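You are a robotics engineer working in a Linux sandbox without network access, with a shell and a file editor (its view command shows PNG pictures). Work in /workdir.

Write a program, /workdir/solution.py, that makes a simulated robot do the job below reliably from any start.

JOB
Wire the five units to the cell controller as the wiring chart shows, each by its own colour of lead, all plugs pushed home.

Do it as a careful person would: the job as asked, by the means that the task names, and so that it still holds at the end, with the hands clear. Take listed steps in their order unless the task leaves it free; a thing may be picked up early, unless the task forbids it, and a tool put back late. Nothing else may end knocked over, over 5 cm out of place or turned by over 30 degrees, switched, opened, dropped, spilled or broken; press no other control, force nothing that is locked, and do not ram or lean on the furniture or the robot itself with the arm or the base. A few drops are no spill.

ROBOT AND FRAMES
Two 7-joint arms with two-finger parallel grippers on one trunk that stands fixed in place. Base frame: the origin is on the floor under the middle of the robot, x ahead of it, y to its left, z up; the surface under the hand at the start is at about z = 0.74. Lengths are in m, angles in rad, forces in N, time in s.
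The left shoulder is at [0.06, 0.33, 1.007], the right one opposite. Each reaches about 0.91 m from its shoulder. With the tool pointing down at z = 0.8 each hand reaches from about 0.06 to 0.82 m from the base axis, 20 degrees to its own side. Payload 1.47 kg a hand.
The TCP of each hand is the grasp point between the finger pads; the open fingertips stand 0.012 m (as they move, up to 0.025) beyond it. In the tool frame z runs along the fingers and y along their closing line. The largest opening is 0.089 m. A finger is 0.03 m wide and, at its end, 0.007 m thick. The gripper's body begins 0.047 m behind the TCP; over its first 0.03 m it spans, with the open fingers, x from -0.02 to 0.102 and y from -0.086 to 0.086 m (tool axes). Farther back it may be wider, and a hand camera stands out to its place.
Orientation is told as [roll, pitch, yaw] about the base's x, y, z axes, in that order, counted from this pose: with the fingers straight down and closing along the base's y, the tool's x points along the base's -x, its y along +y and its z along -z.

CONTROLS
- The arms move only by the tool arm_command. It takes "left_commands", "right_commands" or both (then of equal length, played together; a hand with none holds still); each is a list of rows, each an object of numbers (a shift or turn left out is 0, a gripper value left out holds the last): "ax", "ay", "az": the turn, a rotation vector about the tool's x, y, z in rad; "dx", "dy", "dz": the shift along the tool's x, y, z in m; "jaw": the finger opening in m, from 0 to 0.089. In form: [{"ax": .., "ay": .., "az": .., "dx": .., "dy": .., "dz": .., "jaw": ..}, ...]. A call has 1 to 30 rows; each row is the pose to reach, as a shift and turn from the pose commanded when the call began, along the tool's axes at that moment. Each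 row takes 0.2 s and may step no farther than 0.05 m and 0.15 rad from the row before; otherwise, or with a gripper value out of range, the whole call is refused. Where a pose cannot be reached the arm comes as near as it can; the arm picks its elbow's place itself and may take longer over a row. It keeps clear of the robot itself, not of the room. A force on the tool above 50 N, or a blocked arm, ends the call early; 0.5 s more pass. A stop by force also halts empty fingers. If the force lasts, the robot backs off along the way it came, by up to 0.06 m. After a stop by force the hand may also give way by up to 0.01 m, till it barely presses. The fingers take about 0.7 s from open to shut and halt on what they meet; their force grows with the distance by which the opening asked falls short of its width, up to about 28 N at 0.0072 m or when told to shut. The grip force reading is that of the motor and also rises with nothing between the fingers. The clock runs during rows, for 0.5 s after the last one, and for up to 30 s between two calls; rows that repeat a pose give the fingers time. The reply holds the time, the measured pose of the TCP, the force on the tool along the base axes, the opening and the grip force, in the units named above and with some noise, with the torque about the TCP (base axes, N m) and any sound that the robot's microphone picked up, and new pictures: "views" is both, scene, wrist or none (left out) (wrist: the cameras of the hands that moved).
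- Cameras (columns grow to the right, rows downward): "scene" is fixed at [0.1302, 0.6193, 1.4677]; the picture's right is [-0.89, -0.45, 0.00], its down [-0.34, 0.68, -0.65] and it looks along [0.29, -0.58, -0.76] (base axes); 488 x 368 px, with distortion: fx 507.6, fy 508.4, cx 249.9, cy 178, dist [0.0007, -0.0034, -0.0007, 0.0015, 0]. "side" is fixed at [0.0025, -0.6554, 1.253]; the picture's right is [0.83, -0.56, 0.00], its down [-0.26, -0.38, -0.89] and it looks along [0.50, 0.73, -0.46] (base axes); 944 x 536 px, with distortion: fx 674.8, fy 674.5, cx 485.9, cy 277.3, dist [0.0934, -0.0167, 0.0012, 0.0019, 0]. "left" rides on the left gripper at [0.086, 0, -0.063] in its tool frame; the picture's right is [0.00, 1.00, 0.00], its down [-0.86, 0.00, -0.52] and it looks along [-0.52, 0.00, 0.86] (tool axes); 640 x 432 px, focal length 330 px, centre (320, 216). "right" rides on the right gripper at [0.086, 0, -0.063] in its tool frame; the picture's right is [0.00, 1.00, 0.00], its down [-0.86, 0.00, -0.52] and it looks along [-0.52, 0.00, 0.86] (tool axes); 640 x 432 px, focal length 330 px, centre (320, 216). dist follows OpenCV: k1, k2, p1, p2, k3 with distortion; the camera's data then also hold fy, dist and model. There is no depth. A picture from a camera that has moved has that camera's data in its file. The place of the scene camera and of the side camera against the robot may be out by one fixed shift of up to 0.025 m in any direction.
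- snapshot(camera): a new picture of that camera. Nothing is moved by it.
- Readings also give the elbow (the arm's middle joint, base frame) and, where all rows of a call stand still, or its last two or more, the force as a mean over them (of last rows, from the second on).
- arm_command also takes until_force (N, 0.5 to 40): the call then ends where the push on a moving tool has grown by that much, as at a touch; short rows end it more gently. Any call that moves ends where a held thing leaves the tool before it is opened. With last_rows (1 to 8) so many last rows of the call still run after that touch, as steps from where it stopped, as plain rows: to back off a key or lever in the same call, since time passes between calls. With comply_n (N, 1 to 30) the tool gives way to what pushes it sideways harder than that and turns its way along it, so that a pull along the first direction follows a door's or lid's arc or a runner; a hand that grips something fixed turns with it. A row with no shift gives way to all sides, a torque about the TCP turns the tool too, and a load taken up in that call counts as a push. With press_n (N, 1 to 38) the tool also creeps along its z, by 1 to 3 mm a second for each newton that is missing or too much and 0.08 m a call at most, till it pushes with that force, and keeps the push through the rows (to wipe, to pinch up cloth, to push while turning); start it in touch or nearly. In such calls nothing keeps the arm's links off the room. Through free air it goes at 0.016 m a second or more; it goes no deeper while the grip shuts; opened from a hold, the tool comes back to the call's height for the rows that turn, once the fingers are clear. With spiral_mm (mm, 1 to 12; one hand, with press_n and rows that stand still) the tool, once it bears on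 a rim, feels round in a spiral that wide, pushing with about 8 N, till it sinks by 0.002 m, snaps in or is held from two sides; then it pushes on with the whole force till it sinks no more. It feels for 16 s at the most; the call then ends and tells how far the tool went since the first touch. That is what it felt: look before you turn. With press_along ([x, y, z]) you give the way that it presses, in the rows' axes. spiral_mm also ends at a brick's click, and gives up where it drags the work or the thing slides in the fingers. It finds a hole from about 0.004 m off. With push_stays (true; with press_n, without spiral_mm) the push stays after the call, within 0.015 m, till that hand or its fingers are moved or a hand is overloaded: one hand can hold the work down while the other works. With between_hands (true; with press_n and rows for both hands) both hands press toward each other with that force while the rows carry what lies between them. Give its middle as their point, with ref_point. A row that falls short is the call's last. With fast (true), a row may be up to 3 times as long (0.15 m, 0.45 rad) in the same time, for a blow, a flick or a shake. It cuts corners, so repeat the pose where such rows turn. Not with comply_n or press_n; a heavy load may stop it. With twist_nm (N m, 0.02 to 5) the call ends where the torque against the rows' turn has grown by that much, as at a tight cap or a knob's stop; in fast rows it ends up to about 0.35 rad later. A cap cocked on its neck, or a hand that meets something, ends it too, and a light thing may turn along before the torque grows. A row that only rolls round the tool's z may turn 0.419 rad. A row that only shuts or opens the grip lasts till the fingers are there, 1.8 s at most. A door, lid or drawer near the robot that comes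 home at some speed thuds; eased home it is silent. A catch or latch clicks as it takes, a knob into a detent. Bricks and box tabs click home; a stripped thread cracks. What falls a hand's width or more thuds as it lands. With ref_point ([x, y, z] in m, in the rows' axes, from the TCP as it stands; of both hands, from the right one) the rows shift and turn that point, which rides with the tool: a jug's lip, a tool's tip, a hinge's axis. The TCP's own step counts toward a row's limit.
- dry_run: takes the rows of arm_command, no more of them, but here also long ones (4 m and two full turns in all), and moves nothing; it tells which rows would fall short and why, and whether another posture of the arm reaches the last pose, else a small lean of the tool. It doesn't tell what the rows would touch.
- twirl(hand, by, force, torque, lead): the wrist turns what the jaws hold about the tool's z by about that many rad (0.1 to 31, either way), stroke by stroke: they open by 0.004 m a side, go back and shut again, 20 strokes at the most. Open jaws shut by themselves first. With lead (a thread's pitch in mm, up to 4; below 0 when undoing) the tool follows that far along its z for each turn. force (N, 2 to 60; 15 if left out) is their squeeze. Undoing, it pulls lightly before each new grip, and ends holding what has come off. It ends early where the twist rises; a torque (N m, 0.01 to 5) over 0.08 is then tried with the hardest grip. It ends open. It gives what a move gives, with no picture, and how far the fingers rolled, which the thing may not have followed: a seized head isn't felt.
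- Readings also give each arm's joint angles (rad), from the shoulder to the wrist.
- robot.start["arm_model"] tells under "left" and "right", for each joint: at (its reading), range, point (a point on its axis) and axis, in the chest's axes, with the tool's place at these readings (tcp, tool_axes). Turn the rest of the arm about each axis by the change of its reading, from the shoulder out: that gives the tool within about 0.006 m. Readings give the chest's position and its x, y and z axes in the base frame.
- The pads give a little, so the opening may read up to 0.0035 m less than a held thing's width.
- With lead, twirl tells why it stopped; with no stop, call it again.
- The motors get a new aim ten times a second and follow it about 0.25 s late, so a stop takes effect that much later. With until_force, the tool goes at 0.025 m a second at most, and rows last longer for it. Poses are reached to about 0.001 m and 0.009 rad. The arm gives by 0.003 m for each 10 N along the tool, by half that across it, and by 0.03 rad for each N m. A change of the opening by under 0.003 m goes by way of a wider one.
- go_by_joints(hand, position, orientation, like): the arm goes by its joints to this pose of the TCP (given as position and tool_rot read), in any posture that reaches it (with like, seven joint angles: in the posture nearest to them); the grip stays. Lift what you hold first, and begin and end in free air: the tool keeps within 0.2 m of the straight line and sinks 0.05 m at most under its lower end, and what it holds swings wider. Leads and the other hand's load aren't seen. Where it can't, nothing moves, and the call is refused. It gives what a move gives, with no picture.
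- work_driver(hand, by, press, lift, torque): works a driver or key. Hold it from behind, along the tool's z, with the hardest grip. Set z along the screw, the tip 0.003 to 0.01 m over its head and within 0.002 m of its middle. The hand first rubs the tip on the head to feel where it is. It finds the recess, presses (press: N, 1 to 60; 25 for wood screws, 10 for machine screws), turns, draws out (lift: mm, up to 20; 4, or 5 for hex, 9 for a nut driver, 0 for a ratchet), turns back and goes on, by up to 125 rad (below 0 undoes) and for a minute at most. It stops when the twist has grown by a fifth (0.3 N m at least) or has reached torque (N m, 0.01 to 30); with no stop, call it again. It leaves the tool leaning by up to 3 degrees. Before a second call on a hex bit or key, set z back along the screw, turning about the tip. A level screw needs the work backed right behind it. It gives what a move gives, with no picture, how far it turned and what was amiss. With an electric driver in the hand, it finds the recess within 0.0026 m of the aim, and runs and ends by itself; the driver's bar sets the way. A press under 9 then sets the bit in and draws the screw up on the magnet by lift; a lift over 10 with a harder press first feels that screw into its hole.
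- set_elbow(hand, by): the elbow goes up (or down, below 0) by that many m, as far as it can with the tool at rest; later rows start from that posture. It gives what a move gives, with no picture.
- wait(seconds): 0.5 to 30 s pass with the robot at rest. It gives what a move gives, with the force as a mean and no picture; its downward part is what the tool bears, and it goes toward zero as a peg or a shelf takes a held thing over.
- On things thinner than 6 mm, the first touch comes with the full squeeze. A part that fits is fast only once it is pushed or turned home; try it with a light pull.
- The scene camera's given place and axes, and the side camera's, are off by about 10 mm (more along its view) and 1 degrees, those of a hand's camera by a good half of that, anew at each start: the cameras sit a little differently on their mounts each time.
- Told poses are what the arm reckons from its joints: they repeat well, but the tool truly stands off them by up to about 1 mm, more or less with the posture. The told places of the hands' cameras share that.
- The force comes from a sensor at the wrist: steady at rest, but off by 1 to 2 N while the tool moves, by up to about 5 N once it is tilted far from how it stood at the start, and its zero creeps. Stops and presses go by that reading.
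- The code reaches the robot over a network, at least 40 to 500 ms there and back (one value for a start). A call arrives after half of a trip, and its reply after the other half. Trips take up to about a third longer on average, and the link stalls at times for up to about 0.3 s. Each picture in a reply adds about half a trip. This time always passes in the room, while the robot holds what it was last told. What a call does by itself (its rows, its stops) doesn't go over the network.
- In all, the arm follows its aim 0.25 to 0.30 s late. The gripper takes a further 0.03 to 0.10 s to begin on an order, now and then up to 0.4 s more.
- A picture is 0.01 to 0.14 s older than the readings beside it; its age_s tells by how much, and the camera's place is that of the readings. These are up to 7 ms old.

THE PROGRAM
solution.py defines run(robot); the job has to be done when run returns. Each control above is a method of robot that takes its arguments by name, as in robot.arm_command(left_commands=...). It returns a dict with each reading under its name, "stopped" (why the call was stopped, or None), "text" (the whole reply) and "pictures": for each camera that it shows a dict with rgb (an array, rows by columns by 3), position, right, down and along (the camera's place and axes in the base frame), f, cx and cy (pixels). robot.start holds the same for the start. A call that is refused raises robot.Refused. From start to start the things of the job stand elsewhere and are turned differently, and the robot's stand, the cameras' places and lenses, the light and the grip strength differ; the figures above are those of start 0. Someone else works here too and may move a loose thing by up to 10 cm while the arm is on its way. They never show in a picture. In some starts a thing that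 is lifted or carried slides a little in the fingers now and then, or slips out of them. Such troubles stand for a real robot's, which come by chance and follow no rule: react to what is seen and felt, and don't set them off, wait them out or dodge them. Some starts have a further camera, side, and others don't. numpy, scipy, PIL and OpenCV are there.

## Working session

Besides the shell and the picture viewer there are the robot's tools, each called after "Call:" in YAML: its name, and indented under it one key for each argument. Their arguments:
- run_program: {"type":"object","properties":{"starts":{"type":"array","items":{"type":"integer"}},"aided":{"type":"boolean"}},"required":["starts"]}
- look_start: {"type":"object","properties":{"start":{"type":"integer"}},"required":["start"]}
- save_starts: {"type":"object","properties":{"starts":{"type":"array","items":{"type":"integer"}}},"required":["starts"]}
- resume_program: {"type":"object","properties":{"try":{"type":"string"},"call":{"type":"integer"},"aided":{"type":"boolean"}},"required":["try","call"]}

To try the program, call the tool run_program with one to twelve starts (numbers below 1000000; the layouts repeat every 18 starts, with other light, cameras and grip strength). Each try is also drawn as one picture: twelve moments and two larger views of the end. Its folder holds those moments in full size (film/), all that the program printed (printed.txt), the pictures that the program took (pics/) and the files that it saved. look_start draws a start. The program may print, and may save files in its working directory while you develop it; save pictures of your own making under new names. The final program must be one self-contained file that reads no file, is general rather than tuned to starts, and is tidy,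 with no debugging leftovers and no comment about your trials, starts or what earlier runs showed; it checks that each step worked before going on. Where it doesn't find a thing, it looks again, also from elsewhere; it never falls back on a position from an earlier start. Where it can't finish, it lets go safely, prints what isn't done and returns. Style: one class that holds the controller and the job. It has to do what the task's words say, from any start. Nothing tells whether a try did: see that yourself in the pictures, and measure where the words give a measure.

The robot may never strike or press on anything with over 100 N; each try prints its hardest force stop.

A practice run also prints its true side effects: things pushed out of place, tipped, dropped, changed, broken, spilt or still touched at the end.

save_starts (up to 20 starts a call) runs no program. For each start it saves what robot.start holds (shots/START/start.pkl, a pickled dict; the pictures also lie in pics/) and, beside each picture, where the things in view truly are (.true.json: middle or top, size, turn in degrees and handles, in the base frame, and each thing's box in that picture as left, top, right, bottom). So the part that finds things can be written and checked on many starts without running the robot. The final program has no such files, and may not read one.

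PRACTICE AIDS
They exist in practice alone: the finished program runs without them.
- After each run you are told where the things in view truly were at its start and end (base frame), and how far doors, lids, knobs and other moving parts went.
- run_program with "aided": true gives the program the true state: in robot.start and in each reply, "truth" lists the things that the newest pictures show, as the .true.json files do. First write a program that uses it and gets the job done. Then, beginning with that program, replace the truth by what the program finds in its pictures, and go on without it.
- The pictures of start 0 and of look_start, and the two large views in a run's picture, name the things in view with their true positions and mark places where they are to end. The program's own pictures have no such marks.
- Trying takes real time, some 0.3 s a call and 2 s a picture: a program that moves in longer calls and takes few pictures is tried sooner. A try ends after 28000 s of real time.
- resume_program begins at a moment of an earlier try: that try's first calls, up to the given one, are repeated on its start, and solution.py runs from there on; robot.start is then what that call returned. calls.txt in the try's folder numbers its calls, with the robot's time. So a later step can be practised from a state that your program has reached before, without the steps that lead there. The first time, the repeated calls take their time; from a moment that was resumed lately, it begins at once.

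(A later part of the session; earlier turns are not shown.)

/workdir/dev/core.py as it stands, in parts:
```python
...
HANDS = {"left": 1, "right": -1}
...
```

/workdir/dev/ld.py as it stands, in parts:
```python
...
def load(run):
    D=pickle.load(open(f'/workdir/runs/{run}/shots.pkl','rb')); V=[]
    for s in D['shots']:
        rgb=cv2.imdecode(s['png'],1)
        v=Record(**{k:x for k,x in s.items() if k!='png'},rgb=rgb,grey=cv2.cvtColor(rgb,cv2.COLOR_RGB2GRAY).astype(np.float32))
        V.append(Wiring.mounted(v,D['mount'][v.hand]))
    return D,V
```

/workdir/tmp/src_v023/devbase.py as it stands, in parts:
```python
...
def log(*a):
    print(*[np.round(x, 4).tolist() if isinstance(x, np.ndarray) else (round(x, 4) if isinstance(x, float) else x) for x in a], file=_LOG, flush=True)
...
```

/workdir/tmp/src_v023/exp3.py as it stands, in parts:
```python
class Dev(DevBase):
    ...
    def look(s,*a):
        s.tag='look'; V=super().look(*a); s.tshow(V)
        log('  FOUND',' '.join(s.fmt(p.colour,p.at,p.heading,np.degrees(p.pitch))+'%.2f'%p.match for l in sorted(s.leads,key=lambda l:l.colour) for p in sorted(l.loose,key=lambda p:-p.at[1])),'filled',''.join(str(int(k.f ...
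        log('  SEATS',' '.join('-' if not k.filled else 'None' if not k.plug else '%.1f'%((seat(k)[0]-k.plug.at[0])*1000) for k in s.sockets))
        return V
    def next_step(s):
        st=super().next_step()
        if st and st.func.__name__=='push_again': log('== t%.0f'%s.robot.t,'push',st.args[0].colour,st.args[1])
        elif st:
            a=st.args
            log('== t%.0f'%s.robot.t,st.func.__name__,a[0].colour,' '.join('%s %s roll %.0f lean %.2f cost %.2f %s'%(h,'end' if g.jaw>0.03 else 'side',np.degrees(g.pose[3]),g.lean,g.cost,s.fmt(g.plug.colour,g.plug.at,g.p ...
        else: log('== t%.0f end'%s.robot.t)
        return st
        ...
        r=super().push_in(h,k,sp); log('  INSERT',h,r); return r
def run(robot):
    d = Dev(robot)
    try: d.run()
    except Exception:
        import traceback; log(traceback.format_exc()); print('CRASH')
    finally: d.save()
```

View /workdir/tmp/m.png

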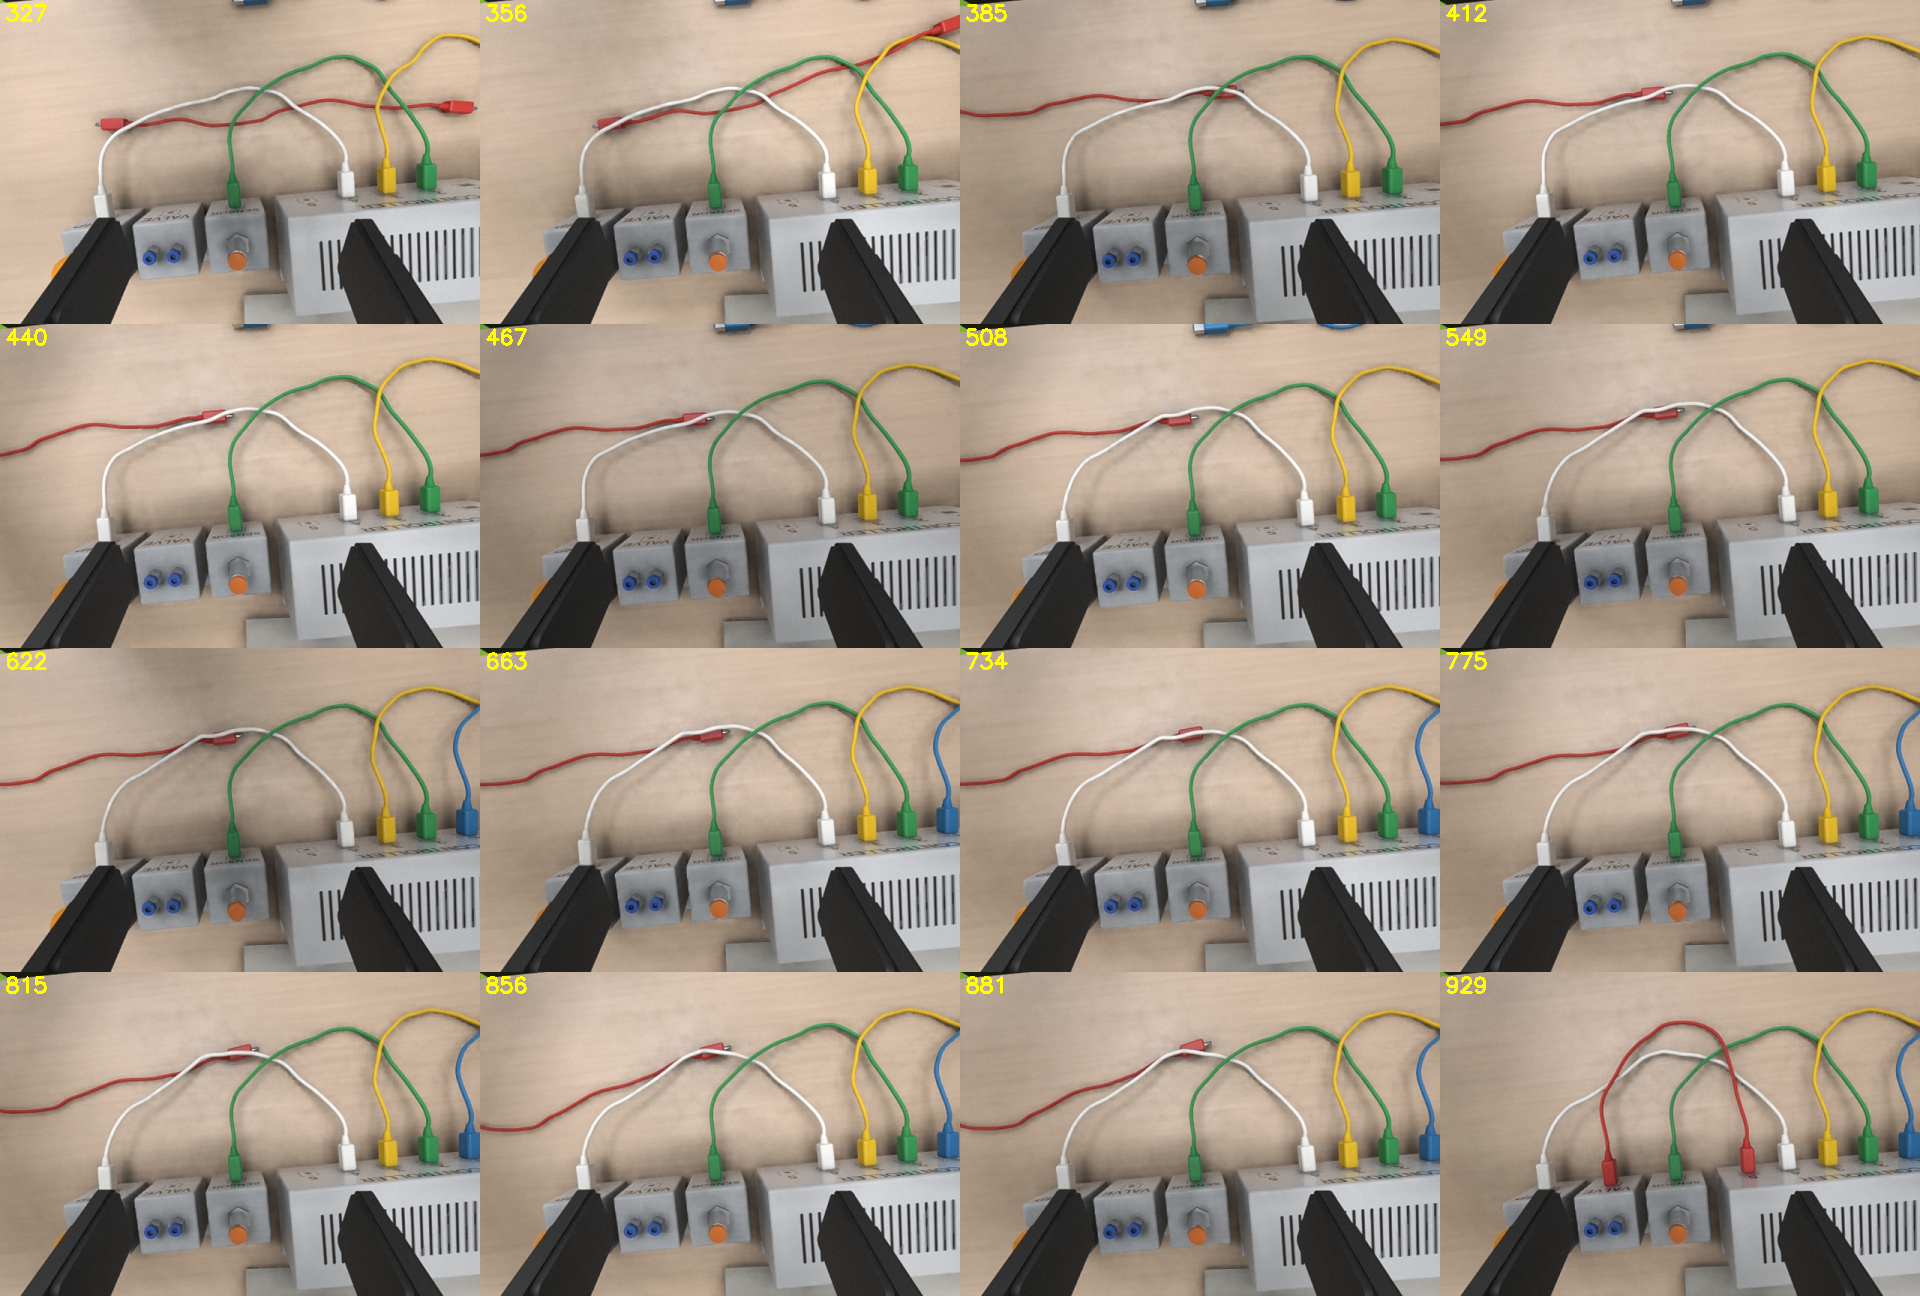

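```bash
cd /workdir; cat src/3_survey.py src/4_chart.py; grep -E 'SOCKETS|CHART' runs/024_start7014/log.txt; sed -n '612,645p' runs/023_start7014/calls.txt | tr '\n' ';'; python3 - <<'E'
import pickle,numpy as np
d=pickle.load(open('runs/024_start7014/shots.pkl','rb'))
print({k:v.tolist() for k,v in d['mount'].items()}); print([(a.round(5).tolist(),f) for a,f in d['sockets']])
E
```

```text
    # ------------------------------------------------------------------ survey

    def survey(self):
        """Find the sockets, and with their help how the cameras sit on their mounts."""
        views = self.views_from(OVERVIEWS)
        sightings = [socket for view in views for socket in find_sockets(view)]
        for offset in (0.0, 0.03, -0.03):
            seen = np.array([cast(socket.view, socket.pixel, 2, SOCKET_Z) for socket in sightings])
            if len(seen) < 3:
                near = self.views_from(OVERVIEWS, (offset - 0.04, offset))
            else:
                middle = (seen[:, 1].min() + seen[:, 1].max()) / 2
                near = self.views_from(CLOSE_UPS, (np.median(seen[:, 0]), middle + offset))
            views += near
            sightings += [socket for view in near for socket in find_sockets(view)]
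            for hands in (["left"], ["right"], HANDS):
                self.adjust(views, [socket for socket in sightings if socket.view.hand in hands])
            if len(self.sockets) == 2 * len(TONES):
                places = np.array([socket.at for socket in self.sockets])
                self.face, self.middle = np.median(places[:, 0]), places[[0, -1], 1].mean()
                for socket in self.sockets:
                    socket.is_port = (np.abs(places[:, 1] - socket.at[1]) < 0.06).sum() > 1
                return views
        raise RuntimeError(f"{len(self.sockets)} sockets were found")

    def adjust(self, views, sightings):
        """Fit the sockets' places and the cameras' mounts to all sightings together."""
        groups = []
        for socket in sightings:
            socket.at = cast(socket.view, socket.pixel, 2, SOCKET_Z)
            gaps = [np.linalg.norm((socket.at - np.mean([seen.at for seen in group], 0)) * [0.4, 1, 1])
                    for group in groups]
            if gaps and min(gaps) < 0.022:
                groups[np.argmin(gaps)].append(socket)
            else:
                groups.append([socket])
        groups = sorted((group for group in groups if len(group) > 1), key=lambda group: -group[0].at[1])
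        hands = sorted({socket.view.hand for socket in sightings})

        def misfit(values):
            mounts, places = values[:6 * len(hands)].reshape(-1, 6), values[6 * len(hands):].reshape(-1, 3)
            self.mount.update(zip(hands, mounts))
            for view in views:
                self.mounted(view, self.mount[view.hand])
            self.sockets = [Record(at=place, flat=np.mean([socket.flat for socket in group]) > 0.5,
                                   filled=False, snapped=False, proud=False, pushes=0)
                            for group, place in zip(groups, places)]
            errors = [project(socket.view, place) - socket.pixel
                      for group, place in zip(groups, places) for socket in group]
            return np.r_[np.ravel(errors), np.ravel(mounts * [60, 60, 60, 30, 30, 30]), (places[:, 2] - SOCKET_Z) * 300]

        if groups:
            guess = np.r_[np.ravel([self.mount[hand] for hand in hands]), np.ravel([group[0].at for group in groups])]
            misfit(least_squares(misfit, guess, loss="soft_l1", f_scale=0.5).x)

    def read_chart(self, views):
        """Pair ports and units as the chart says. Its rows run through the ports from left to right."""
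        ports = [socket for socket in self.sockets if socket.is_port]
        units = [socket for socket in self.sockets if not socket.is_port]
        if len(ports) != len(units):
            raise RuntimeError("the controller was not told from the units")
        near = np.array([self.face + 0.24, self.middle, TABLE + 0.11])
        for offset in (0.0, 0.06, -0.06, None):
            names = np.array([unit_name(views, unit) for unit in units])
            readings = []
            for colours, words in itertools.chain(*[chart_readings(view, near) for view in views]):
                likeness = words @ names.T
                pairs = linear_sum_assignment(likeness, maximize=True)
                readings.append((likeness[pairs].min(), colours, pairs[1]))
            least, colours, picks = max(readings, key=lambda reading: reading[0], default=(0, [], []))
            if least > 0.5:
                break
            if offset is None:
                raise RuntimeError("the wiring chart could not be read")
            views = views + self.views_from(CHART_LOOKS, (self.face, self.middle + offset))
        for colour, port, pick in zip(colours, ports, picks):
            ends = sorted([port, units[pick]], key=lambda socket: -socket.at[1])
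            self.leads.append(Record(colour=colour, sockets=dict(zip(HANDS, ends)), flat=port.flat,
                                     setbacks=0, shifts=dict.fromkeys(HANDS, 0)))

  SOCKETS 10 0.4549 -0.0285 12
  CHART [('blue', [0, 2]), ('green', [3, 7]), ('yellow', [1, 4]), ('white', [5, 9]), ('red', [6, 8])]
612 999.5 s snapshot;613 1001.6 s arm_command;614 1001.7 s snapshot;615 1001.8 s snapshot;616 1003.7 s arm_command;617 1003.8 s snapshot;618 1004.0 s snapshot;619 1009.3 s arm_command;620 1011.4 s go_by_joints;621 1012.8 s arm_command;622 1013.8 s arm_command;623 1015.6 s arm_command;624 1016.6 s arm_command;625 1018.1 s arm_command;626 1019.3 s arm_command;627 1020.5 s arm_command;628 1031.8 s arm_command;629 1032.9 s arm_command;630 1034.4 s arm_command;631 1036.2 s arm_command;632 1037.2 s arm_command;633 1040.8 s arm_command;634 1040.9 s snapshot;635 1041.1 s snapshot;636 1043.9 s arm_command;637 1044.0 s snapshot;638 1044.2 s snapshot;639 1046.0 s arm_command;640 1046.1 s snapshot;641 1046.3 s snapshot;642 1051.2 s arm_command;643 1053.4 s go_by_joints;644 1054.9 s arm_command;645 1056.7 s arm_command;{'left': [0.003233579702898614, -0.0012978108860328547, 0.0032969721588166894, 0.002441908000628099, -0.007073716361805283, -0.007780311804074846], 'right': [0.00112573110414998, 0.0015343810162405489, 0.005160002491795213, 0.004368522555021533, 0.0023461892033501915, -0.009511688980552234]}
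[([0.45372, 0.26952, 0.77976], np.True_), ([0.4539, 0.18445, 0.7799], np.False_), ([0.45428, 0.09139, 0.77993], np.True_), ([0.45461, 0.04521, 0.77987], np.False_), ([0.45474, -0.00087, 0.77992], np.False_), ([0.45498, -0.04699, 0.77992], np.False_), ([0.45505, -0.0931, 0.77999], np.False_), ([0.45543, -0.17622, 0.78003], np.False_), ([0.45569, -0.25133, 0.78016], np.False_), ([0.45614, -0.32647, 0.7801], np.False_)]
```

```bash
cd /workdir; python3 - <<'E'
s=open('src/exp3.py').read()
s=s.replace("def run(robot):","""def restore(s, done):
    s.mount={'left': np.array([0.003233579702898614, -0.0012978108860328547, 0.0032969721588166894, 0.002441908000628099, -0.007073716361805283, -0.007780311804074846]), 'right': np.array([0.00112573110414998, 0.0015343810162405489, 0.005160002491795213, 0.004368522555021533, 0.0023461892033501915, -0.009511688980552234])}
    P=[([0.45372, 0.26952, 0.77976], np.True_), ([0.4539, 0.18445, 0.7799], np.False_), ([0.45428, 0.09139, 0.77993], np.True_), ([0.45461, 0.04521, 0.77987], np.False_), ([0.45474, -0.00087, 0.77992], np.False_), ([0.45498, -0.04699, 0.77992], np.False_), ([0.45505, -0.0931, 0.77999], np.False_), ([0.45543, -0.17622, 0.78003], np.False_), ([0.45569, -0.25133, 0.78016], np.False_), ([0.45614, -0.32647, 0.7801], np.False_)]
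    s.sockets=[Record(at=np.array(a),flat=f,filled=False,snapped=False,proud=False,pushes=0,is_port=2<=i<=6) for i,(a,f) in enumerate(P)]
    s.face,s.middle=0.4549,-0.0285
    for c,ks in [('blue', [0, 2]), ('green', [3, 7]), ('yellow', [1, 4]), ('white', [5, 9]), ('red', [6, 8])]:
        s.leads.append(Record(colour=c,sockets=dict(zip(HANDS,[s.sockets[k] for k in ks])),flat=s.sockets[ks[0]].flat,setbacks=0,shifts=dict.fromkeys(HANDS,0)))
        for k in ks: s.sockets[k].filled=s.sockets[k].snapped=c[0] in done
class Res(Dev):
    def work(s):
        restore(s,DONE)
        s.look()
        for _ in range(STEPS):
            st=s.next_step()
            if not st: break
            st(); s.look()
DONE='bgyw'; STEPS=3
def run(robot):""").replace("d = Dev(robot)","d = Res(robot)")
open('src/exp7.py','w').write(s)
E
./build.sh exp7.py
```

```text
1333 ../solution.py
```

Call:
resume_program:
  try: "023_start7014"
  call: 618
  aided: true

```text
start 7014: the program ran to its end; ended at 1137 s after 78 calls; force stops 0; side effects: none; picture: runs/025_start7014/film.png
truly, at the start (base frame, m): blue lead middle [0.212, 0.087, 0.743]; blue plug middle [0.214, 0.303, 0.747], turned -1.0 degrees; blue plug middle [0.21, -0.13, 0.747], turned 179.0 degrees; yellow lead middle [0.405, 0.081, 0.743]; yellow plug middle [0.371, 0.293, 0.747], turned 13.0 degrees; yellow plug middle [0.44, -0.131, 0.747], turned -169.0 degrees; green lead middle [0.358, -0.004, 0.747]; green plug middle [0.44, 0.194, 0.747], turned -23.0 degrees; green plug middle [0.312, -0.211, 0.747], turned 177.0 degrees; red lead middle [0.351, -0.102, 0.743]; red plug middle [0.365, 0.11, 0.747], turned -9.0 degrees; red plug middle [0.345, -0.316, 0.747], turned 176.0 degrees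; white lead middle [0.391, -0.012, 0.744]; white plug middle [0.409, 0.2, 0.748], turned -17.0 degrees; white plug middle [0.395, -0.226, 0.747], turned 177.0 degrees; wiring chart middle [0.694, 0.028, 0.873], turned -93.0 degrees
truly, at the end (base frame, m): blue lead middle [0.333, 0.184, 0.762]; blue plug middle [0.441, 0.27, 0.781], turned -90.0 degrees; blue plug middle [0.441, 0.092, 0.78], turned -90.0 degrees; yellow lead middle [0.333, 0.084, 0.76]; yellow plug middle [0.44, 0.185, 0.78], turned -90.0 degrees; yellow plug middle [0.439, 0.0, 0.78], turned -90.0 degrees; green lead middle [0.339, -0.062, 0.761]; green plug middle [0.439, 0.046, 0.78], turned -90.0 degrees; green plug middle [0.439, -0.175, 0.78], turned -90.0 degrees; red lead middle [0.329, -0.382, 0.743]; red plug middle [0.311, -0.168, 0.747], turned 4.0 degrees; red plug middle [0.328, -0.595, 0.747], turned 175.0 degrees; white lead middle [0.35, -0.181, 0.767]; white plug middle [0.44, -0.046, 0.78], turned -89.0 degrees; white plug middle [0.439, -0.325, 0.781], turned -90.0 degrees
A white plug is pushed again.
A white plug is pushed again.
A white plug is pushed again.
Not done: the red lead is not wired; a white plug may not be home.
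```

```bash
cd /workdir; cut -c1-330 runs/025_start7014/log.txt | head -90
```

```text
   #1 t1006.3 l(0.4155 0.1114 0.9505|0.00 0.44 0.10)F[0.6, 0.5, 1.0] w0.0888 J1.1,0.2,-0.8,1.8,0.3,1.6,-2.8 r(0.4154 -0.1683 0.9504|-0.00 0.45 -0.10)F[0.8, -0.3, -0.5] w0.0888 J2.2,-0.4,-1.7,1.9,-0.1,1.6,-2.5   
   #4 t1008.6 l(0.3145 0.2911 0.9703|0.00 0.25 0.25)F[0.7, 0.3, 0.9] w0.0888 J0.9,-0.7,-0.7,2.4,-0.3,1.5,-2.4 r(0.3143 -0.3485 0.9703|0.00 0.25 -0.25)F[0.3, 0.2, -0.2] w0.0888 J1.0,-0.9,-0.8,2.4,-0.4,1.6,-2.4   
   #7 t1010.7 l(0.2249 0.1317 0.9299|0.00 -0.10 0.00)F[0.6, 0.6, 0.9] w0.0888 J1.1,-0.8,-0.1,2.8,-0.2,1.2,-2.0 r(0.2249 -0.1892 0.9302|-0.00 -0.10 -0.00)F[-0.5, -0.3, 0.2] w0.0888 J1.2,-1.1,-0.3,2.8,-0.4,1.3,-2.0   
  TRUTH b(14,299,41 h0 p-2) b(14,120,40 h0 p-1) g(16,74,40 h0 p0) g(16,-146,40 h0 p-1) r(144,-140,7 h94 p0) r(127,-566,7 h-95 p0) w(15,-17,40 h1 p1) w(19,-294,40 h-4 p0) y(15,214,40 h0 p0) y(16,28,40 h0 p-1)
  FOUND r(144,-141,7 h94 p0)0.77 r(125,-566,7 h-93 p0)0.88 filled 1111110101 over [] views 6
  SEATS -0.5 0.9 -1.1 0.1 0.3 -0.4 - 0.4 - 2.8
== t1011 push white right
   #10 t1016.3 l(0.3545 0.4726 0.9509|-0.00 0.00 0.80)F[0.7, 0.4, 0.9] w0.0888 J0.6,-0.8,-0.9,2.4,-0.6,1.4,-2.2   
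   #11 t1017.8 r(0.3457 -0.3256 0.9604|0.00 -0.00 -0.00)F[-0.1, -0.3, 0.2] w0.0888 J1.1,-1.0,-0.8,2.5,-0.6,1.5,-2.5 {'hand': 'right'}  
   #12 t1019.0 r(0.4334 -0.3251 0.8793|-0.00 0.01 0.00)F[0.2, -0.1, 0.1] w0.0224 J1.4,-0.7,-1.2,2.4,-0.7,1.2,-2.5   
   #13 t1020.0 r(0.4328 -0.3245 0.8130|-0.00 0.01 0.00)F[-0.4, -0.1, 0.3] w0.0224 J1.5,-0.7,-1.4,2.5,-0.9,1.0,-2.5   
   #14 t1021.8 r(0.4334 -0.3253 0.7893|-0.00 0.01 0.00)F[-0.2, -0.4, 0.3] w0.0224 J1.5,-0.7,-1.5,2.5,-0.9,0.9,-2.5 {'until_force': 6}  
   #15 t1022.9 r(0.4338 -0.3245 0.7892|0.01 0.00 0.00)F[-0.1, -0.4, 0.0] w0.0224 J1.5,-0.7,-1.5,2.5,-0.9,0.9,-2.5   
   #16 t1024.3 r(0.4345 -0.3247 0.7750|0.00 0.00 0.00)F[-0.1, -0.2, 0.4] w0.0224 J1.6,-0.7,-1.6,2.5,-0.9,0.9,-2.4 {'until_force': 3.5}  
   #17 t1025.5 r(0.4342 -0.3253 0.7744|0.00 -0.00 -0.00)F[-0.5, -1.7, 1.0] w0.0152 J1.6,-0.7,-1.6,2.5,-0.9,0.8,-2.4   
  TAKE right True 0.0152 [-0.004, 0.0, -0.0048]
   #18 t1026.6 r(0.4343 -0.3253 0.7744|0.00 0.00 0.00)F[-0.4, -0.7, 0.2] w0.0152 J1.6,-0.7,-1.6,2.5,-0.9,0.8,-2.4 {'until_force': 5} stopped in row 1 (right hand): the force on the tool changed by as much as was asked; the commanded  {'stopped in row 1 (right hand)': "the force on the tool changed by as much as was asked; the co
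   #19 t1039.3 r(0.4386 -0.3249 0.7752|0.04 0.03 -0.00)F[-0.2, -0.5, 0.3] w0.0147 J1.6,-0.7,-1.6,2.5,-0.9,0.9,-2.5 {'press_n': 17, 'press_along': [-1.0, 0.0, -0.0], 'spiral_mm': 3} stopped in row 8 (right hand): it sank and bears again, or is held from two sides; the commanded pos {'the right tool went since the first touch': [0
   #20 t1040.5 r(0.4386 -0.3249 0.7752|0.04 0.03 -0.01)F[0.1, -0.5, 0.2] w0.0147 J1.6,-0.7,-1.6,2.5,-0.9,0.9,-2.5 {'until_force': 3.5} stopped in row 3 (right hand): the force on the tool changed by as much as was asked; the commanded  {'stopped in row 3 (right hand)': "the force on the tool changed by as much as was asked; the 
   #21 t1041.8 r(0.4386 -0.3249 0.7752|0.04 0.03 -0.01)F[0.0, -0.4, 0.2] w0.0221 J1.6,-0.7,-1.6,2.5,-0.9,0.9,-2.5   
   #22 t1042.8 r(0.4395 -0.3266 0.8254|0.04 0.03 -0.01)F[-0.1, -0.3, 0.0] w0.0221 J1.5,-0.7,-1.4,2.5,-0.8,1.0,-2.5   
   #23 t1043.8 r(0.4299 -0.3274 0.8800|0.04 0.03 -0.01)F[-0.2, -0.4, 0.1] w0.0221 J1.3,-0.8,-1.2,2.4,-0.7,1.2,-2.6   
  INSERT right True
   #24 t1047.4 l(0.4134 0.1130 0.9515|-0.00 0.45 0.10)F[1.0, 0.4, 1.0] w0.0888 J1.3,0.3,-1.0,1.8,0.4,1.6,-2.8 r(0.4146 -0.1686 0.9498|0.00 0.45 -0.10)F[0.6, -0.3, -0.3] w0.0888 J2.2,-0.5,-1.6,1.9,-0.2,1.6,-2.4   
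   #27 t1049.9 l(0.3138 0.2928 0.9711|-0.00 0.25 0.25)F[0.6, 0.3, 0.7] w0.0888 J1.1,-0.8,-0.8,2.4,-0.3,1.6,-2.3 r(0.3146 -0.3491 0.9698|0.00 0.25 -0.25)F[0.1, -0.2, -0.1] w0.0888 J1.1,-1.0,-0.9,2.4,-0.5,1.7,-2.3   
   #30 t1052.8 l(0.2245 0.1322 0.9312|-0.00 -0.10 -0.00)F[0.9, 0.4, 0.7] w0.0888 J1.2,-0.9,-0.2,2.8,-0.3,1.2,-2.0 r(0.2243 -0.1890 0.9303|0.00 -0.10 0.00)F[0.0, -0.7, 0.4] w0.0888 J1.2,-1.1,-0.3,2.8,-0.4,1.4,-2.0   
  TRUTH b(14,299,41 h0 p-2) b(14,120,40 h0 p-1) g(16,74,40 h0 p0) g(16,-146,40 h0 p-1) r(144,-140,7 h94 p0) r(127,-566,7 h-95 p0) w(15,-17,40 h1 p1) w(15,-296,40 h0 p0) y(15,214,40 h0 p0) y(16,28,40 h0 p-1)
  FOUND r(143,-140,7 h94 p0)0.75 r(125,-566,7 h-93 p0)0.88 filled 1111110101 over [] views 6
  SEATS -0.7 0.6 -1.1 0.2 0.6 -0.3 - 0.3 - -1.0
== t1053 push white right
   #33 t1058.3 l(0.3554 0.4724 0.9508|-0.00 -0.00 0.80)F[1.0, 0.2, 1.0] w0.0888 J0.7,-0.9,-0.9,2.4,-0.7,1.4,-2.2   
   #34 t1060.4 r(0.3445 -0.3259 0.9601|0.01 -0.00 0.00)F[0.1, -0.4, 0.0] w0.0888 J1.1,-1.1,-0.8,2.5,-0.7,1.5,-2.5 {'hand': 'right'}  
   #35 t1061.8 r(0.4377 -0.3266 0.8797|-0.01 0.01 -0.00)F[0.0, -0.2, 0.0] w0.0216 J1.4,-0.8,-1.2,2.4,-0.8,1.2,-2.5   
   #36 t1063.7 r(0.4380 -0.3273 0.8132|-0.00 0.00 -0.00)F[0.0, -0.3, 0.3] w0.0216 J1.5,-0.7,-1.5,2.5,-0.9,1.0,-2.5   
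   #37 t1065.4 r(0.4377 -0.3278 0.7890|-0.00 0.00 -0.00)F[-0.3, -0.4, 0.0] w0.0216 J1.6,-0.7,-1.6,2.5,-1.0,0.9,-2.4 {'until_force': 6}  
   #38 t1066.5 r(0.4384 -0.3255 0.7904|-0.00 0.00 -0.00)F[-0.1, -0.7, 0.1] w0.0216 J1.6,-0.7,-1.6,2.5,-1.0,0.9,-2.4   
   #39 t1067.9 r(0.4381 -0.3257 0.7758|-0.00 0.00 -0.00)F[-0.3, -0.5, 0.0] w0.0216 J1.6,-0.7,-1.6,2.5,-1.0,0.9,-2.4 {'until_force': 3.5}  
   #40 t1069.1 r(0.4376 -0.3251 0.7757|-0.00 0.00 0.00)F[-2.0, 1.4, 0.6] w0.0152 J1.6,-0.7,-1.6,2.5,-1.0,0.9,-2.4   
  TAKE right True 0.0152 [-0.004, 0.0, -0.0045]
   #41 t1070.0 r(0.4376 -0.3251 0.7757|-0.00 0.00 0.00)F[0.3, 3.0, 0.1] w0.0152 J1.6,-0.7,-1.6,2.5,-1.0,0.9,-2.4 {'until_force': 5}  
   #42 t1079.0 r(0.4373 -0.3252 0.7768|0.01 0.05 -0.01)F[-1.5, 0.0, 0.2] w0.0152 J1.6,-0.7,-1.6,2.5,-0.9,1.0,-2.4 {'press_n': 17, 'press_along': [-1.0, 0.0, -0.0], 'spiral_mm': 3} stopped in row 8 (right hand): it sank and bears again, or is held from two sides; the commanded pos {'the right tool went since the first touch': [0.
   #43 t1080.3 r(0.4374 -0.3251 0.7767|0.01 0.04 -0.01)F[-0.2, 0.2, 0.1] w0.0147 J1.6,-0.7,-1.6,2.5,-1.0,1.0,-2.4 {'until_force': 3.5} stopped in row 3 (right hand): the force on the tool changed by as much as was asked; the commanded  {'stopped in row 3 (right hand)': "the force on the tool changed by as much as was asked; the 
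   #44 t1081.9 r(0.4374 -0.3252 0.7767|0.01 0.04 -0.01)F[0.1, -0.3, 0.1] w0.0221 J1.6,-0.7,-1.6,2.5,-1.0,1.0,-2.4   
   #45 t1082.9 r(0.4389 -0.3254 0.8248|0.01 0.05 -0.01)F[0.0, -0.5, -0.1] w0.0221 J1.5,-0.7,-1.4,2.4,-0.8,1.1,-2.5   
   #46 t1084.0 r(0.4293 -0.3250 0.8800|0.01 0.05 -0.00)F[0.3, -0.2, -0.1] w0.0221 J1.4,-0.8,-1.2,2.4,-0.7,1.2,-2.5   
  INSERT right True
   #47 t1087.6 l(0.4131 0.1126 0.9504|0.00 0.45 0.10)F[0.8, 0.6, 0.9] w0.0888 J2.4,-0.4,-1.8,1.8,-0.1,1.5,-2.4 r(0.4153 -0.1688 0.9498|-0.00 0.45 -0.10)F[0.9, 0.3, -0.3] w0.0888 J2.2,-0.6,-1.6,1.9,-0.3,1.6,-2.3   
   #50 t1090.8 l(0.3150 0.2925 0.9701|-0.00 0.24 0.25)F[0.6, 0.3, 0.7] w0.0888 J1.1,-0.9,-0.8,2.4,-0.4,1.6,-2.3 r(0.3158 -0.3487 0.9707|0.00 0.26 -0.25)F[0.3, 0.0, -0.1] w0.0888 J1.1,-1.0,-0.9,2.4,-0.5,1.7,-2.3   
   #53 t1092.9 l(0.2239 0.1328 0.9292|0.00 -0.11 0.00)F[1.2, 0.6, 0.7] w0.0888 J1.3,-0.9,-0.3,2.8,-0.4,1.2,-1.9 r(0.2256 -0.1890 0.9304|0.00 -0.09 -0.00)F[0.1, -0.6, 0.2] w0.0888 J1.3,-1.1,-0.4,2.8,-0.4,1.4,-2.0   
  TRUTH b(14,299,41 h0 p-2) b(14,120,40 h0 p-1) g(16,74,40 h0 p0) g(16,-146,40 h0 p-1) r(144,-140,7 h94 p0) r(127,-566,7 h-95 p0) w(15,-17,40 h1 p1) w(16,-296,41 h0 p-2) y(15,214,40 h0 p0) y(16,28,40 h0 p-1)
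  FOUND r(143,-141,7 h94 p0)0.75 r(125,-567,7 h-92 p0)0.87 filled 1111110101 over [] views 6
  SEATS -0.5 0.7 -1.1 0.2 0.6 -0.2 - 0.4 - -0.9
== t1093 push white right
   #56 t1097.7 l(0.3555 0.4734 0.9504|-0.01 -0.00 0.80)F[0.9, 0.4, 0.9] w0.0888 J0.8,-1.0,-0.9,2.4,-0.7,1.5,-2.1   
   #57 t1099.1 r(0.3448 -0.3265 0.9599|0.01 0.00 -0.00)F[0.2, -0.4, 0.3] w0.0888 J1.1,-1.1,-0.8,2.5,-0.7,1.5,-2.4 {'hand': 'right'}  
   #58 t1100.5 r(0.4384 -0.3271 0.8806|-0.01 0.00 -0.00)F[0.0, -0.1, 0.1] w0.0216 J1.4,-0.8,-1.2,2.4,-0.8,1.2,-2.5   
   #59 t1101.5 r(0.4379 -0.3265 0.8138|-0.01 0.00 -0.00)F[0.0, -0.7, -0.1] w0.0216 J1.5,-0.8,-1.4,2.5,-1.0,1.1,-2.4   
   #60 t1103.3 r(0.4384 -0.3274 0.7906|-0.00 -0.00 -0.00)F[0.1, -0.6, 0.5] w0.0216 J1.6,-0.8,-1.5,2.5,-1.0,1.0,-2.4 {'until_force': 6}  
   #61 t1104.3 r(0.4382 -0.3258 0.7894|-0.00 -0.00 0.01)F[0.0, -0.5, 0.3] w0.0216 J1.6,-0.8,-1.5,2.5,-1.0,1.0,-2.4   
   #62 t1105.8 r(0.4384 -0.3262 0.7757|-0.01 -0.00 0.01)F[0.0, -0.1, 0.5] w0.0216 J1.6,-0.8,-1.6,2.5,-1.1,1.0,-2.4 {'until_force': 3.5}  
   #63 t1107.0 r(0.4383 -0.3256 0.7756|-0.00 -0.00 0.01)F[-0.5, 1.8, 0.4] w0.0147 J1.6,-0.8,-1.6,2.5,-1.1,1.0,-2.4   
  TAKE right True 0.0147 [-0.004, 0.0, -0.0047]
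   #64 t1107.8 r(0.4383 -0.3255 0.7755|-0.00 -0.01 0.01)F[1.2, 1.9, 2.0] w0.0147 J1.6,-0.8,-1.6,2.5,-1.1,1.0,-2.4 {'until_force': 5}  
   #65 t1125.0 r(0.4378 -0.3250 0.7768|0.02 0.06 -0.00)F[-4.4, -6.9, -6.1] w0.0147 J1.6,-0.8,-1.6,2.4,-1.0,1.0,-2.4 {'press_n': 17, 'press_along': [-1.0, 0.0, -0.0], 'spiral_mm': 3}  {'the right tool went since the first touch': [0.0009, -0.0001, 0.001]}
   #66 t1126.1 r(0.4379 -0.3250 0.7767|0.02 0.05 -0.00)F[-0.8, 0.1, -0.4] w0.0147 J1.6,-0.8,-1.6,2.4,-1.0,1.0,-2.4 {'until_force': 3.5} stopped in row 2 (right hand): the force on the tool changed by as much as was asked; the commanded  {'stopped in row 2 (right hand)': "the force on the tool changed by as much as was asked; the
   #67 t1127.3 r(0.4379 -0.3251 0.7767|0.02 0.05 -0.00)F[0.0, -0.4, 0.3] w0.0221 J1.6,-0.8,-1.6,2.4,-1.0,1.0,-2.4   
   #68 t1128.4 r(0.4403 -0.3262 0.8257|0.02 0.05 -0.00)F[0.3, -0.6, 0.1] w0.0221 J1.5,-0.8,-1.4,2.4,-0.9,1.1,-2.5   
   #69 t1129.4 r(0.4299 -0.3259 0.8800|0.02 0.05 -0.00)F[0.2, -0.6, -0.3] w0.0221 J1.4,-0.8,-1.2,2.4,-0.8,1.3,-2.5   
  INSERT right True
   #70 t1132.3 l(0.4149 0.1131 0.9502|0.00 0.44 0.10)F[1.1, 0.8, 0.8] w0.0888 J2.4,-0.5,-1.7,1.8,-0.2,1.6,-2.3 r(0.4146 -0.1683 0.9502|0.00 0.45 -0.10)F[0.5, 0.2, -0.3] w0.0888 J2.2,-0.6,-1.6,1.9,-0.3,1.6,-2.3   
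   #73 t1134.7 l(0.3142 0.2927 0.9695|0.00 0.24 0.25)F[1.1, 0.5, 1.1] w0.0888 J1.2,-0.9,-0.8,2.4,-0.4,1.6,-2.2 r(0.3144 -0.3483 0.9700|-0.00 0.25 -0.25)F[0.3, -0.1, -0.2] w0.0888 J1.2,-1.0,-0.9,2.4,-0.5,1.7,-2.3   
   #76 t1136.8 l(0.2247 0.1332 0.9286|0.00 -0.11 -0.00)F[0.7, 0.6, 0.7] w0.0888 J1.4,-0.9,-0.4,2.8,-0.4,1.2,-1.9 r(0.2245 -0.1888 0.9302|-0.00 -0.10 -0.00)F[0.0, -0.6, 0.9] w0.0888 J1.3,-1.1,-0.4,2.8,-0.4,1.4,-1.9   
  TRUTH b(14,299,41 h0 p-2) b(14,120,40 h0 p-1) g(16,74,40 h0 p0) g(16,-146,40 h0 p-1) r(144,-140,7 h94 p0) r(127,-566,7 h-95 p0) w(15,-17,40 h1 p1) w(16,-296,41 h0 p-2) y(15,214,40 h0 p0) y(16,28,40 h0 p-1)
  FOUND r(143,-140,7 h94 p0)0.75 r(125,-566,7 h-92 p0)0.87 filled 1111110101 over [] views 6
  SEATS -0.5 0.7 -1.0 0.5 0.6 -0.5 - 0.5 - -0.7
```

```bash
cd /workdir; python3 - <<'E'
import glob,numpy as np
devs=[];first=[]
for f in sorted(glob.glob('runs/02[2-5]*/log.txt'))+sorted(glob.glob('runs/019*/log.txt')):
    rows=[l.split()[1:] for l in open(f) if l.startswith('  SEATS')]
    if not rows: continue
    out=[]
    for k in range(10):
        v=[float(r[k]) for r in rows if r[k] not in('-','None')]
        if v:
            out.append('%.1f/%.1f/%.1f'%(min(v),v[0],max(v))); devs+= [x-v[0] for x in v[1:]]; first.append(v[0])
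    print(f.split('/')[1],' '.join(out), 'None' if any('None' in r for r in rows) else '')
print(np.percentile(devs,[0,1,5,50,95,99,100]),len(devs)); print(np.percentile(first,[0,1,5,50,95,99,100]))
E
```

```text
022_start3023 -0.4/-0.4/-0.4 0.1/0.5/0.5 -1.2/-1.2/-1.2 -0.3/-0.1/-0.1 0.1/0.3/0.3 0.1/0.9/0.9 0.1/0.8/0.8 0.3/0.3/0.4 -0.2/-0.1/0.2 -2.0/-1.6/-1.3 
022_start52018 -1.5/-1.5/-1.5 0.1/0.5/0.5 -1.1/-1.1/-1.1 -0.8/-0.7/0.0 -0.4/0.1/0.6 -1.1/-0.9/-0.2 0.3/0.3/0.7 -0.4/-0.4/-0.2 0.1/0.4/0.6 -2.1/-1.1/-1.1 
022_start52020 0.5/0.5/0.5 1.2/1.2/1.9 -0.9/-0.9/-0.9 -0.3/-0.1/0.2 -0.1/-0.1/0.5 -0.5/-0.2/0.1 -0.1/0.5/0.5 -0.5/-0.2/-0.2 -0.5/-0.0/-0.0 -2.2/-1.9/-1.7 
022_start52032 -0.9/-0.9/-0.9 0.2/0.3/0.6 -1.2/-1.2/-1.2 0.0/0.1/0.3 0.0/0.3/0.5 -0.4/0.1/0.4 0.4/0.7/0.7 -0.3/-0.1/0.0 -0.0/-0.0/0.2 -1.2/-0.8/-0.7 
024_start7014 -0.5/-0.5/-0.5 0.8/0.9/0.9 -1.2/-1.2/-1.2 -0.0/0.3/0.3 0.3/0.3/0.6 -0.2/-0.1/0.0 0.3/0.4/0.5 -0.2/-0.1/0.1 -0.1/-0.1/0.3 -1.5/-0.7/-0.7 
024_start7032 -0.4/-0.4/-0.4 0.7/0.9/1.5 -0.5/-0.5/-0.5 0.5/0.8/1.0 0.5/0.5/1.0 0.1/0.6/0.6 0.7/0.7/0.9 0.7/0.9/1.1 0.4/0.4/0.5 -1.5/-0.8/-0.5 
024_start7050 -1.2/-1.2/-1.2 0.5/0.9/0.9 -1.2/-1.2/-1.2 -0.1/0.2/0.4 0.2/0.5/0.5 -0.1/0.5/0.5 0.5/0.6/0.7 -0.2/0.1/0.1 -0.7/-0.4/-0.3 -1.7/-1.1/-1.1 
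024_start7068 -1.2/-1.2/-1.2 0.6/1.1/1.1 -1.3/-1.3/-1.3 0.0/0.3/0.7 -0.1/0.4/0.7 -0.2/0.2/0.3 0.3/0.8/0.8 -0.2/0.3/0.7 0.1/0.5/0.5 -1.6/-1.1/-0.6 
025_start7014 -0.7/-0.5/-0.5 0.6/0.9/0.9 -1.1/-1.1/-1.0 0.1/0.1/0.5 0.3/0.3/0.6 -0.5/-0.4/-0.2 0.3/0.4/0.5 -1.0/2.8/2.8 
019_start2016 -1.9/-1.9/-1.9 0.3/0.4/0.8 -1.6/-1.6/-1.6 -0.2/-0.2/0.1 0.6/0.7/0.9 -0.8/-0.7/-0.5 0.3/0.4/0.7 -0.1/-0.0/0.6 -0.9/-0.7/-0.4 -2.1/-1.9/-1.6 
019_start2020 -0.2/-0.2/-0.2 1.0/1.0/1.2 -1.0/-1.0/-1.0 -0.4/-0.4/0.1 -0.1/0.2/0.2 -0.8/-0.3/-0.1 -0.3/0.1/0.5 -0.9/-0.9/0.0 -1.2/5.8/5.8 -1.6/-1.1/-0.3 
019_start2023 -1.3/-1.3/-1.2 -0.3/-0.0/0.2 -1.5/3.1/3.1 -0.8/-0.8/-0.2 -0.7/-0.4/-0.1 -0.9/-0.9/-0.5 -0.2/-0.1/0.2 -1.2/-1.2/-0.4 -1.4/-1.3/-1.1 -2.6/-2.2/-1.8 
019_start2026 -1.3/-1.3/-1.3 0.5/0.5/0.6 -1.3/-1.3/-1.3 -0.5/-0.5/-0.3 -0.6/-0.4/-0.4 -1.0/-0.8/-0.6 -0.2/-0.1/-0.0 0.5/0.5/0.9 -0.2/-0.1/0.2 -1.4/3.3/3.3 
019_start2028 -0.6/-0.6/-0.6 0.7/0.7/1.0 -1.0/-1.0/-1.0 0.1/0.3/0.4 -0.1/0.2/0.2 -0.1/0.2/0.3 0.2/0.2/0.3 0.0/0.3/0.4 -0.5/0.1/0.1 -1.2/-1.0/-0.2 
019_start2032 -0.8/-0.8/-0.8 0.4/0.7/0.7 -1.0/-1.0/-0.9 -0.7/-0.2/0.0 -0.0/0.1/0.3 -0.4/-0.1/0.3 -0.0/0.4/0.6 -0.2/0.4/0.7 -0.1/-0.0/1.0 -1.7/-0.7/-0.6 
[-7.    -5.092 -0.6    0.     0.4    0.8    1.   ] 752
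[-2.2   -1.9   -1.3   -0.1    0.9    3.206  5.8  ]
```

```bash
cd /workdir; cat src/exp6.py | sed -n '40,83p'; cat dev/pl.py; cat dev/lay.py; cat dev/orders.py
```

```text
        r=super().push_in(h,k,sp); log('  INSERT',h,r); return r

class Faulty(Dev):
    KINDS=['early','mid','late','pre','miss','proud','slide','mid','late']
    def __init__(s,robot):
        super().__init__(robot)
        s.rng=np.random.default_rng(int(np.asarray(robot.start['pictures']['scene']['rgb'],np.int64).sum()))
        s.todo=list(s.rng.permutation(s.KINDS)); s.hit=set(); s.fault=None
    def drop(s,h):
        log('  FAULT',s.fault,h); s.fault=None
        s.grip(h,0.035); s.grip(h,SHUT)
    def wire(s,lead,grasps):
        if lead.colour not in s.hit and len(grasps)==2 and s.rng.random()<0.75:
            s.hit.add(lead.colour); s.fault=s.todo.pop(); s.victim=str(s.rng.choice(list(grasps)))
        s.stage=0
        super().wire(lead,grasps); s.fault=None
    def feel(s,g,f,**o):
        if s.held and not o and f==4 and s.fault:
            s.stage+=1
            if s.stage==2 and s.fault=='early': s.drop(s.victim)
            if s.stage==2 and s.fault=='mid':
                k=s.rng.uniform(0.3,0.9)
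                if super().feel({h:s.aim[h]+k*(g[h]-s.aim[h]) for h in g},f): s.drop(s.victim)
            if s.stage==3 and s.fault=='late': s.drop(*g)
        return super().feel(g,f,**o)
    def insert(s,h,k):
        if s.fault=='slide' and h==s.victim:
            e=s.rng.uniform(-0.004,0.004,3)*[1,0,1]; log('  FAULT slide',h,e); s.held[h].offset=s.held[h].offset+e; s.fault=None
        if s.fault=='miss' and h==s.victim:
            log('  FAULT miss',h); s.fault=None
            at=k.at; k.at=at+[0,0,0.016]; r=super().insert(h,k); k.at=at; return r
        return super().insert(h,k)
    def push_in(s,h,k,sp):
        if s.fault=='pre' and h==s.victim: s.drop(h)
        if s.fault=='proud' and h==s.victim:
            log('  FAULT proud',h); s.fault=None
            s.move({h:shifted(s.bringing(h,seat(k)),-0.004)},touch=4,step=0.008); k.filled=True; s.let_go(h); return True
        return super().push_in(h,k,sp)
def run(robot):
    d = Faulty(robot)
    try: d.run()
    except Exception:
        import traceback; log(traceback.format_exc()); print('CRASH')
    finally: d.save()
from ev import *
MAP={'blue':(0,2),'green':(3,7),'yellow':(1,4),'white':(5,9),'red':(6,8)}
def full(D):
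    w=job(D); w.misses=[]; w.in_work=None; w.held={}
    w.leads=[Record(colour=c,sockets=dict(zip(HANDS,[w.sockets[k] for k in ks])),flat=c=='blue',loose=[],setbacks=0,shifts=dict.fromkeys(HANDS,0)) for c,ks in MAP.items()]
    return w
def fmt(s,at): return '(%.0f,%.0f)'%((s.face-at[0])*1000,(at[1]-s.middle)*1000)
def say(w,st):
    if not st: return 'none'
    a=st.args
    if st.func.__name__=='push_again': return 'push %s %s'%(a[0].colour,a[1])
    return ' '.join([st.func.__name__,a[0].colour]+['%s %s r%.0f l%.2f c%.2f %s'%(h,'end' if g.jaw>0.03 else 'side',np.degrees(g.pose[3]),g.lean,g.cost,fmt(w,g.plug.at)) for h,g in a[1].items()]+(['to %s y%.2f c%.2f'%(fmt(w,a[2].at),a[2].angles[2],a[2].cost)] if len(a)>2 else []))
def draw(w):
    COL={'red':(255,0,0),'yellow':(255,220,0),'green':(0,200,0),'blue':(0,100,255),'white':(255,255,255)}
    a=np.zeros((160,680,3))
    for l in w.leads:
        c=np.rint((l.trace[:,:2]-w.grid(0)[0,0,:2])/CELL).astype(int); a[c[:,0],c[:,1]]+=np.array(COL[l.colour])*0.8
    return np.clip(a,0,255).astype(np.uint8)[::-1,::-1][:,50:630]
def at_look(r,k,filled=None):
    D,V=load(r); w=full(D); G=groups(V,'look'); w.find_edges([w.painted(v) for v in G[0]])
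    if filled:
        for s,f in zip(w.sockets,filled): s.filled=f=='1'
    w.views_from=lambda *a:G[k]; w.look(); return w,G[k]
if __name__=='__main__':
  ims=[]
  for a in sys.argv[1:]:
    r,k,f=(a.split(':')+['0',''])[:3] if ':' in a else (a,0,'')
    t=time.time(); w,G=at_look(r,int(k),f if len(f)==10 else None); t1=time.time(); st=w.next_step(); ims.append(draw(w))
    print(a,'%.1f %.1f'%(t1-t,time.time()-t1),[a[0]+b[0] for a,b in sorted(w.crossings)],say(w,st),[l.colour[0]+fmt(w,p.at) for l in w.leads for p in l.loose])
  mont(ims,3,'/workdir/tmp/a.png',1.0,labels=sys.argv[1:])
import json,numpy as np,sys
sys.path.insert(0,'/workdir/dev')
from hard import LAY
for s in range(18):
  for off in (0,):
    fx,y=LAY[s]; mid=y-0.0275; T={}
    for c in('scene','left','right','side'):
        try: t=json.load(open(f'/workdir/shots/{s}/pics/000_{c}.true.json'))['things']
        except: continue
        for p in t:
            if 'plug' in p['name']: T[(p['name'].split()[0],abs(p['yaw'])<90)]=p
    out=[]
    for c in('white','red','green','yellow','blue'):
        r=[]
        for l in(True,False):
            p=T.get((c,l))
            r.append('?' if p is None else '%3.0f,%4.0f%s'%((fx-p['centre'][0])*1000,(p['centre'][1]-mid)*1000,'' if p['centre'][2]<0.7485 else '^'))
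        out.append(c[0]+' '+'|'.join(r))
    print('%2d'%s,'%.3f %6.3f'%(fx,mid),'  '.join(out))
from pl import *
import json
from hard import LAY,fake
X={10:['gw','yb'],11:['rw','yb'],12:['gr','gw','gy','wy'],14:['by'],15:['wr'],3:['yr','yg','rg'],2:['yg'],8:['yg'],9:['wg','yb'],16:['yg'],17:['wg','wr'],6:['gr','gw','rw']}
N={c[0]:c for c in MAP}
for s in range(18):
    w=fake(s); w.misses=[]; w.in_work=None; T={}
    for c in('scene','left','right','side'):
        try: t=json.load(open(f'/workdir/shots/{s}/pics/000_{c}.true.json'))['things']
        except: continue
        for p in t:
            if 'plug' in p['name']: T[(p['name'].split()[0],abs(p['yaw'])<90)]=Record(at=np.array(p['centre']),heading=np.radians(p['yaw']+90))
    w.leads=[Record(colour=c,sockets=dict(zip(HANDS,[w.sockets[k] for k in ks])),flat=c=='blue',loose=[T[c,True],T[c,False]],setbacks=0,anchored=False) for c,ks in MAP.items()]
    w.crossings={(N[a],N[b]) for a,b in X.get(s,[])}
    o=w.best_order(w.leads)
    print(s,X.get(s,''),' '.join(l.colour[0]+''.join('%s%.1f'%(h[0].upper(),t) for h,p in w.roles(l).items() for t in [max([0]+[w.tangle(h,l,p.at[None,:2],w.hang(e))[0] for e in o[:k]])] if t>0.1) for k,l in enumerate(o)))
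```

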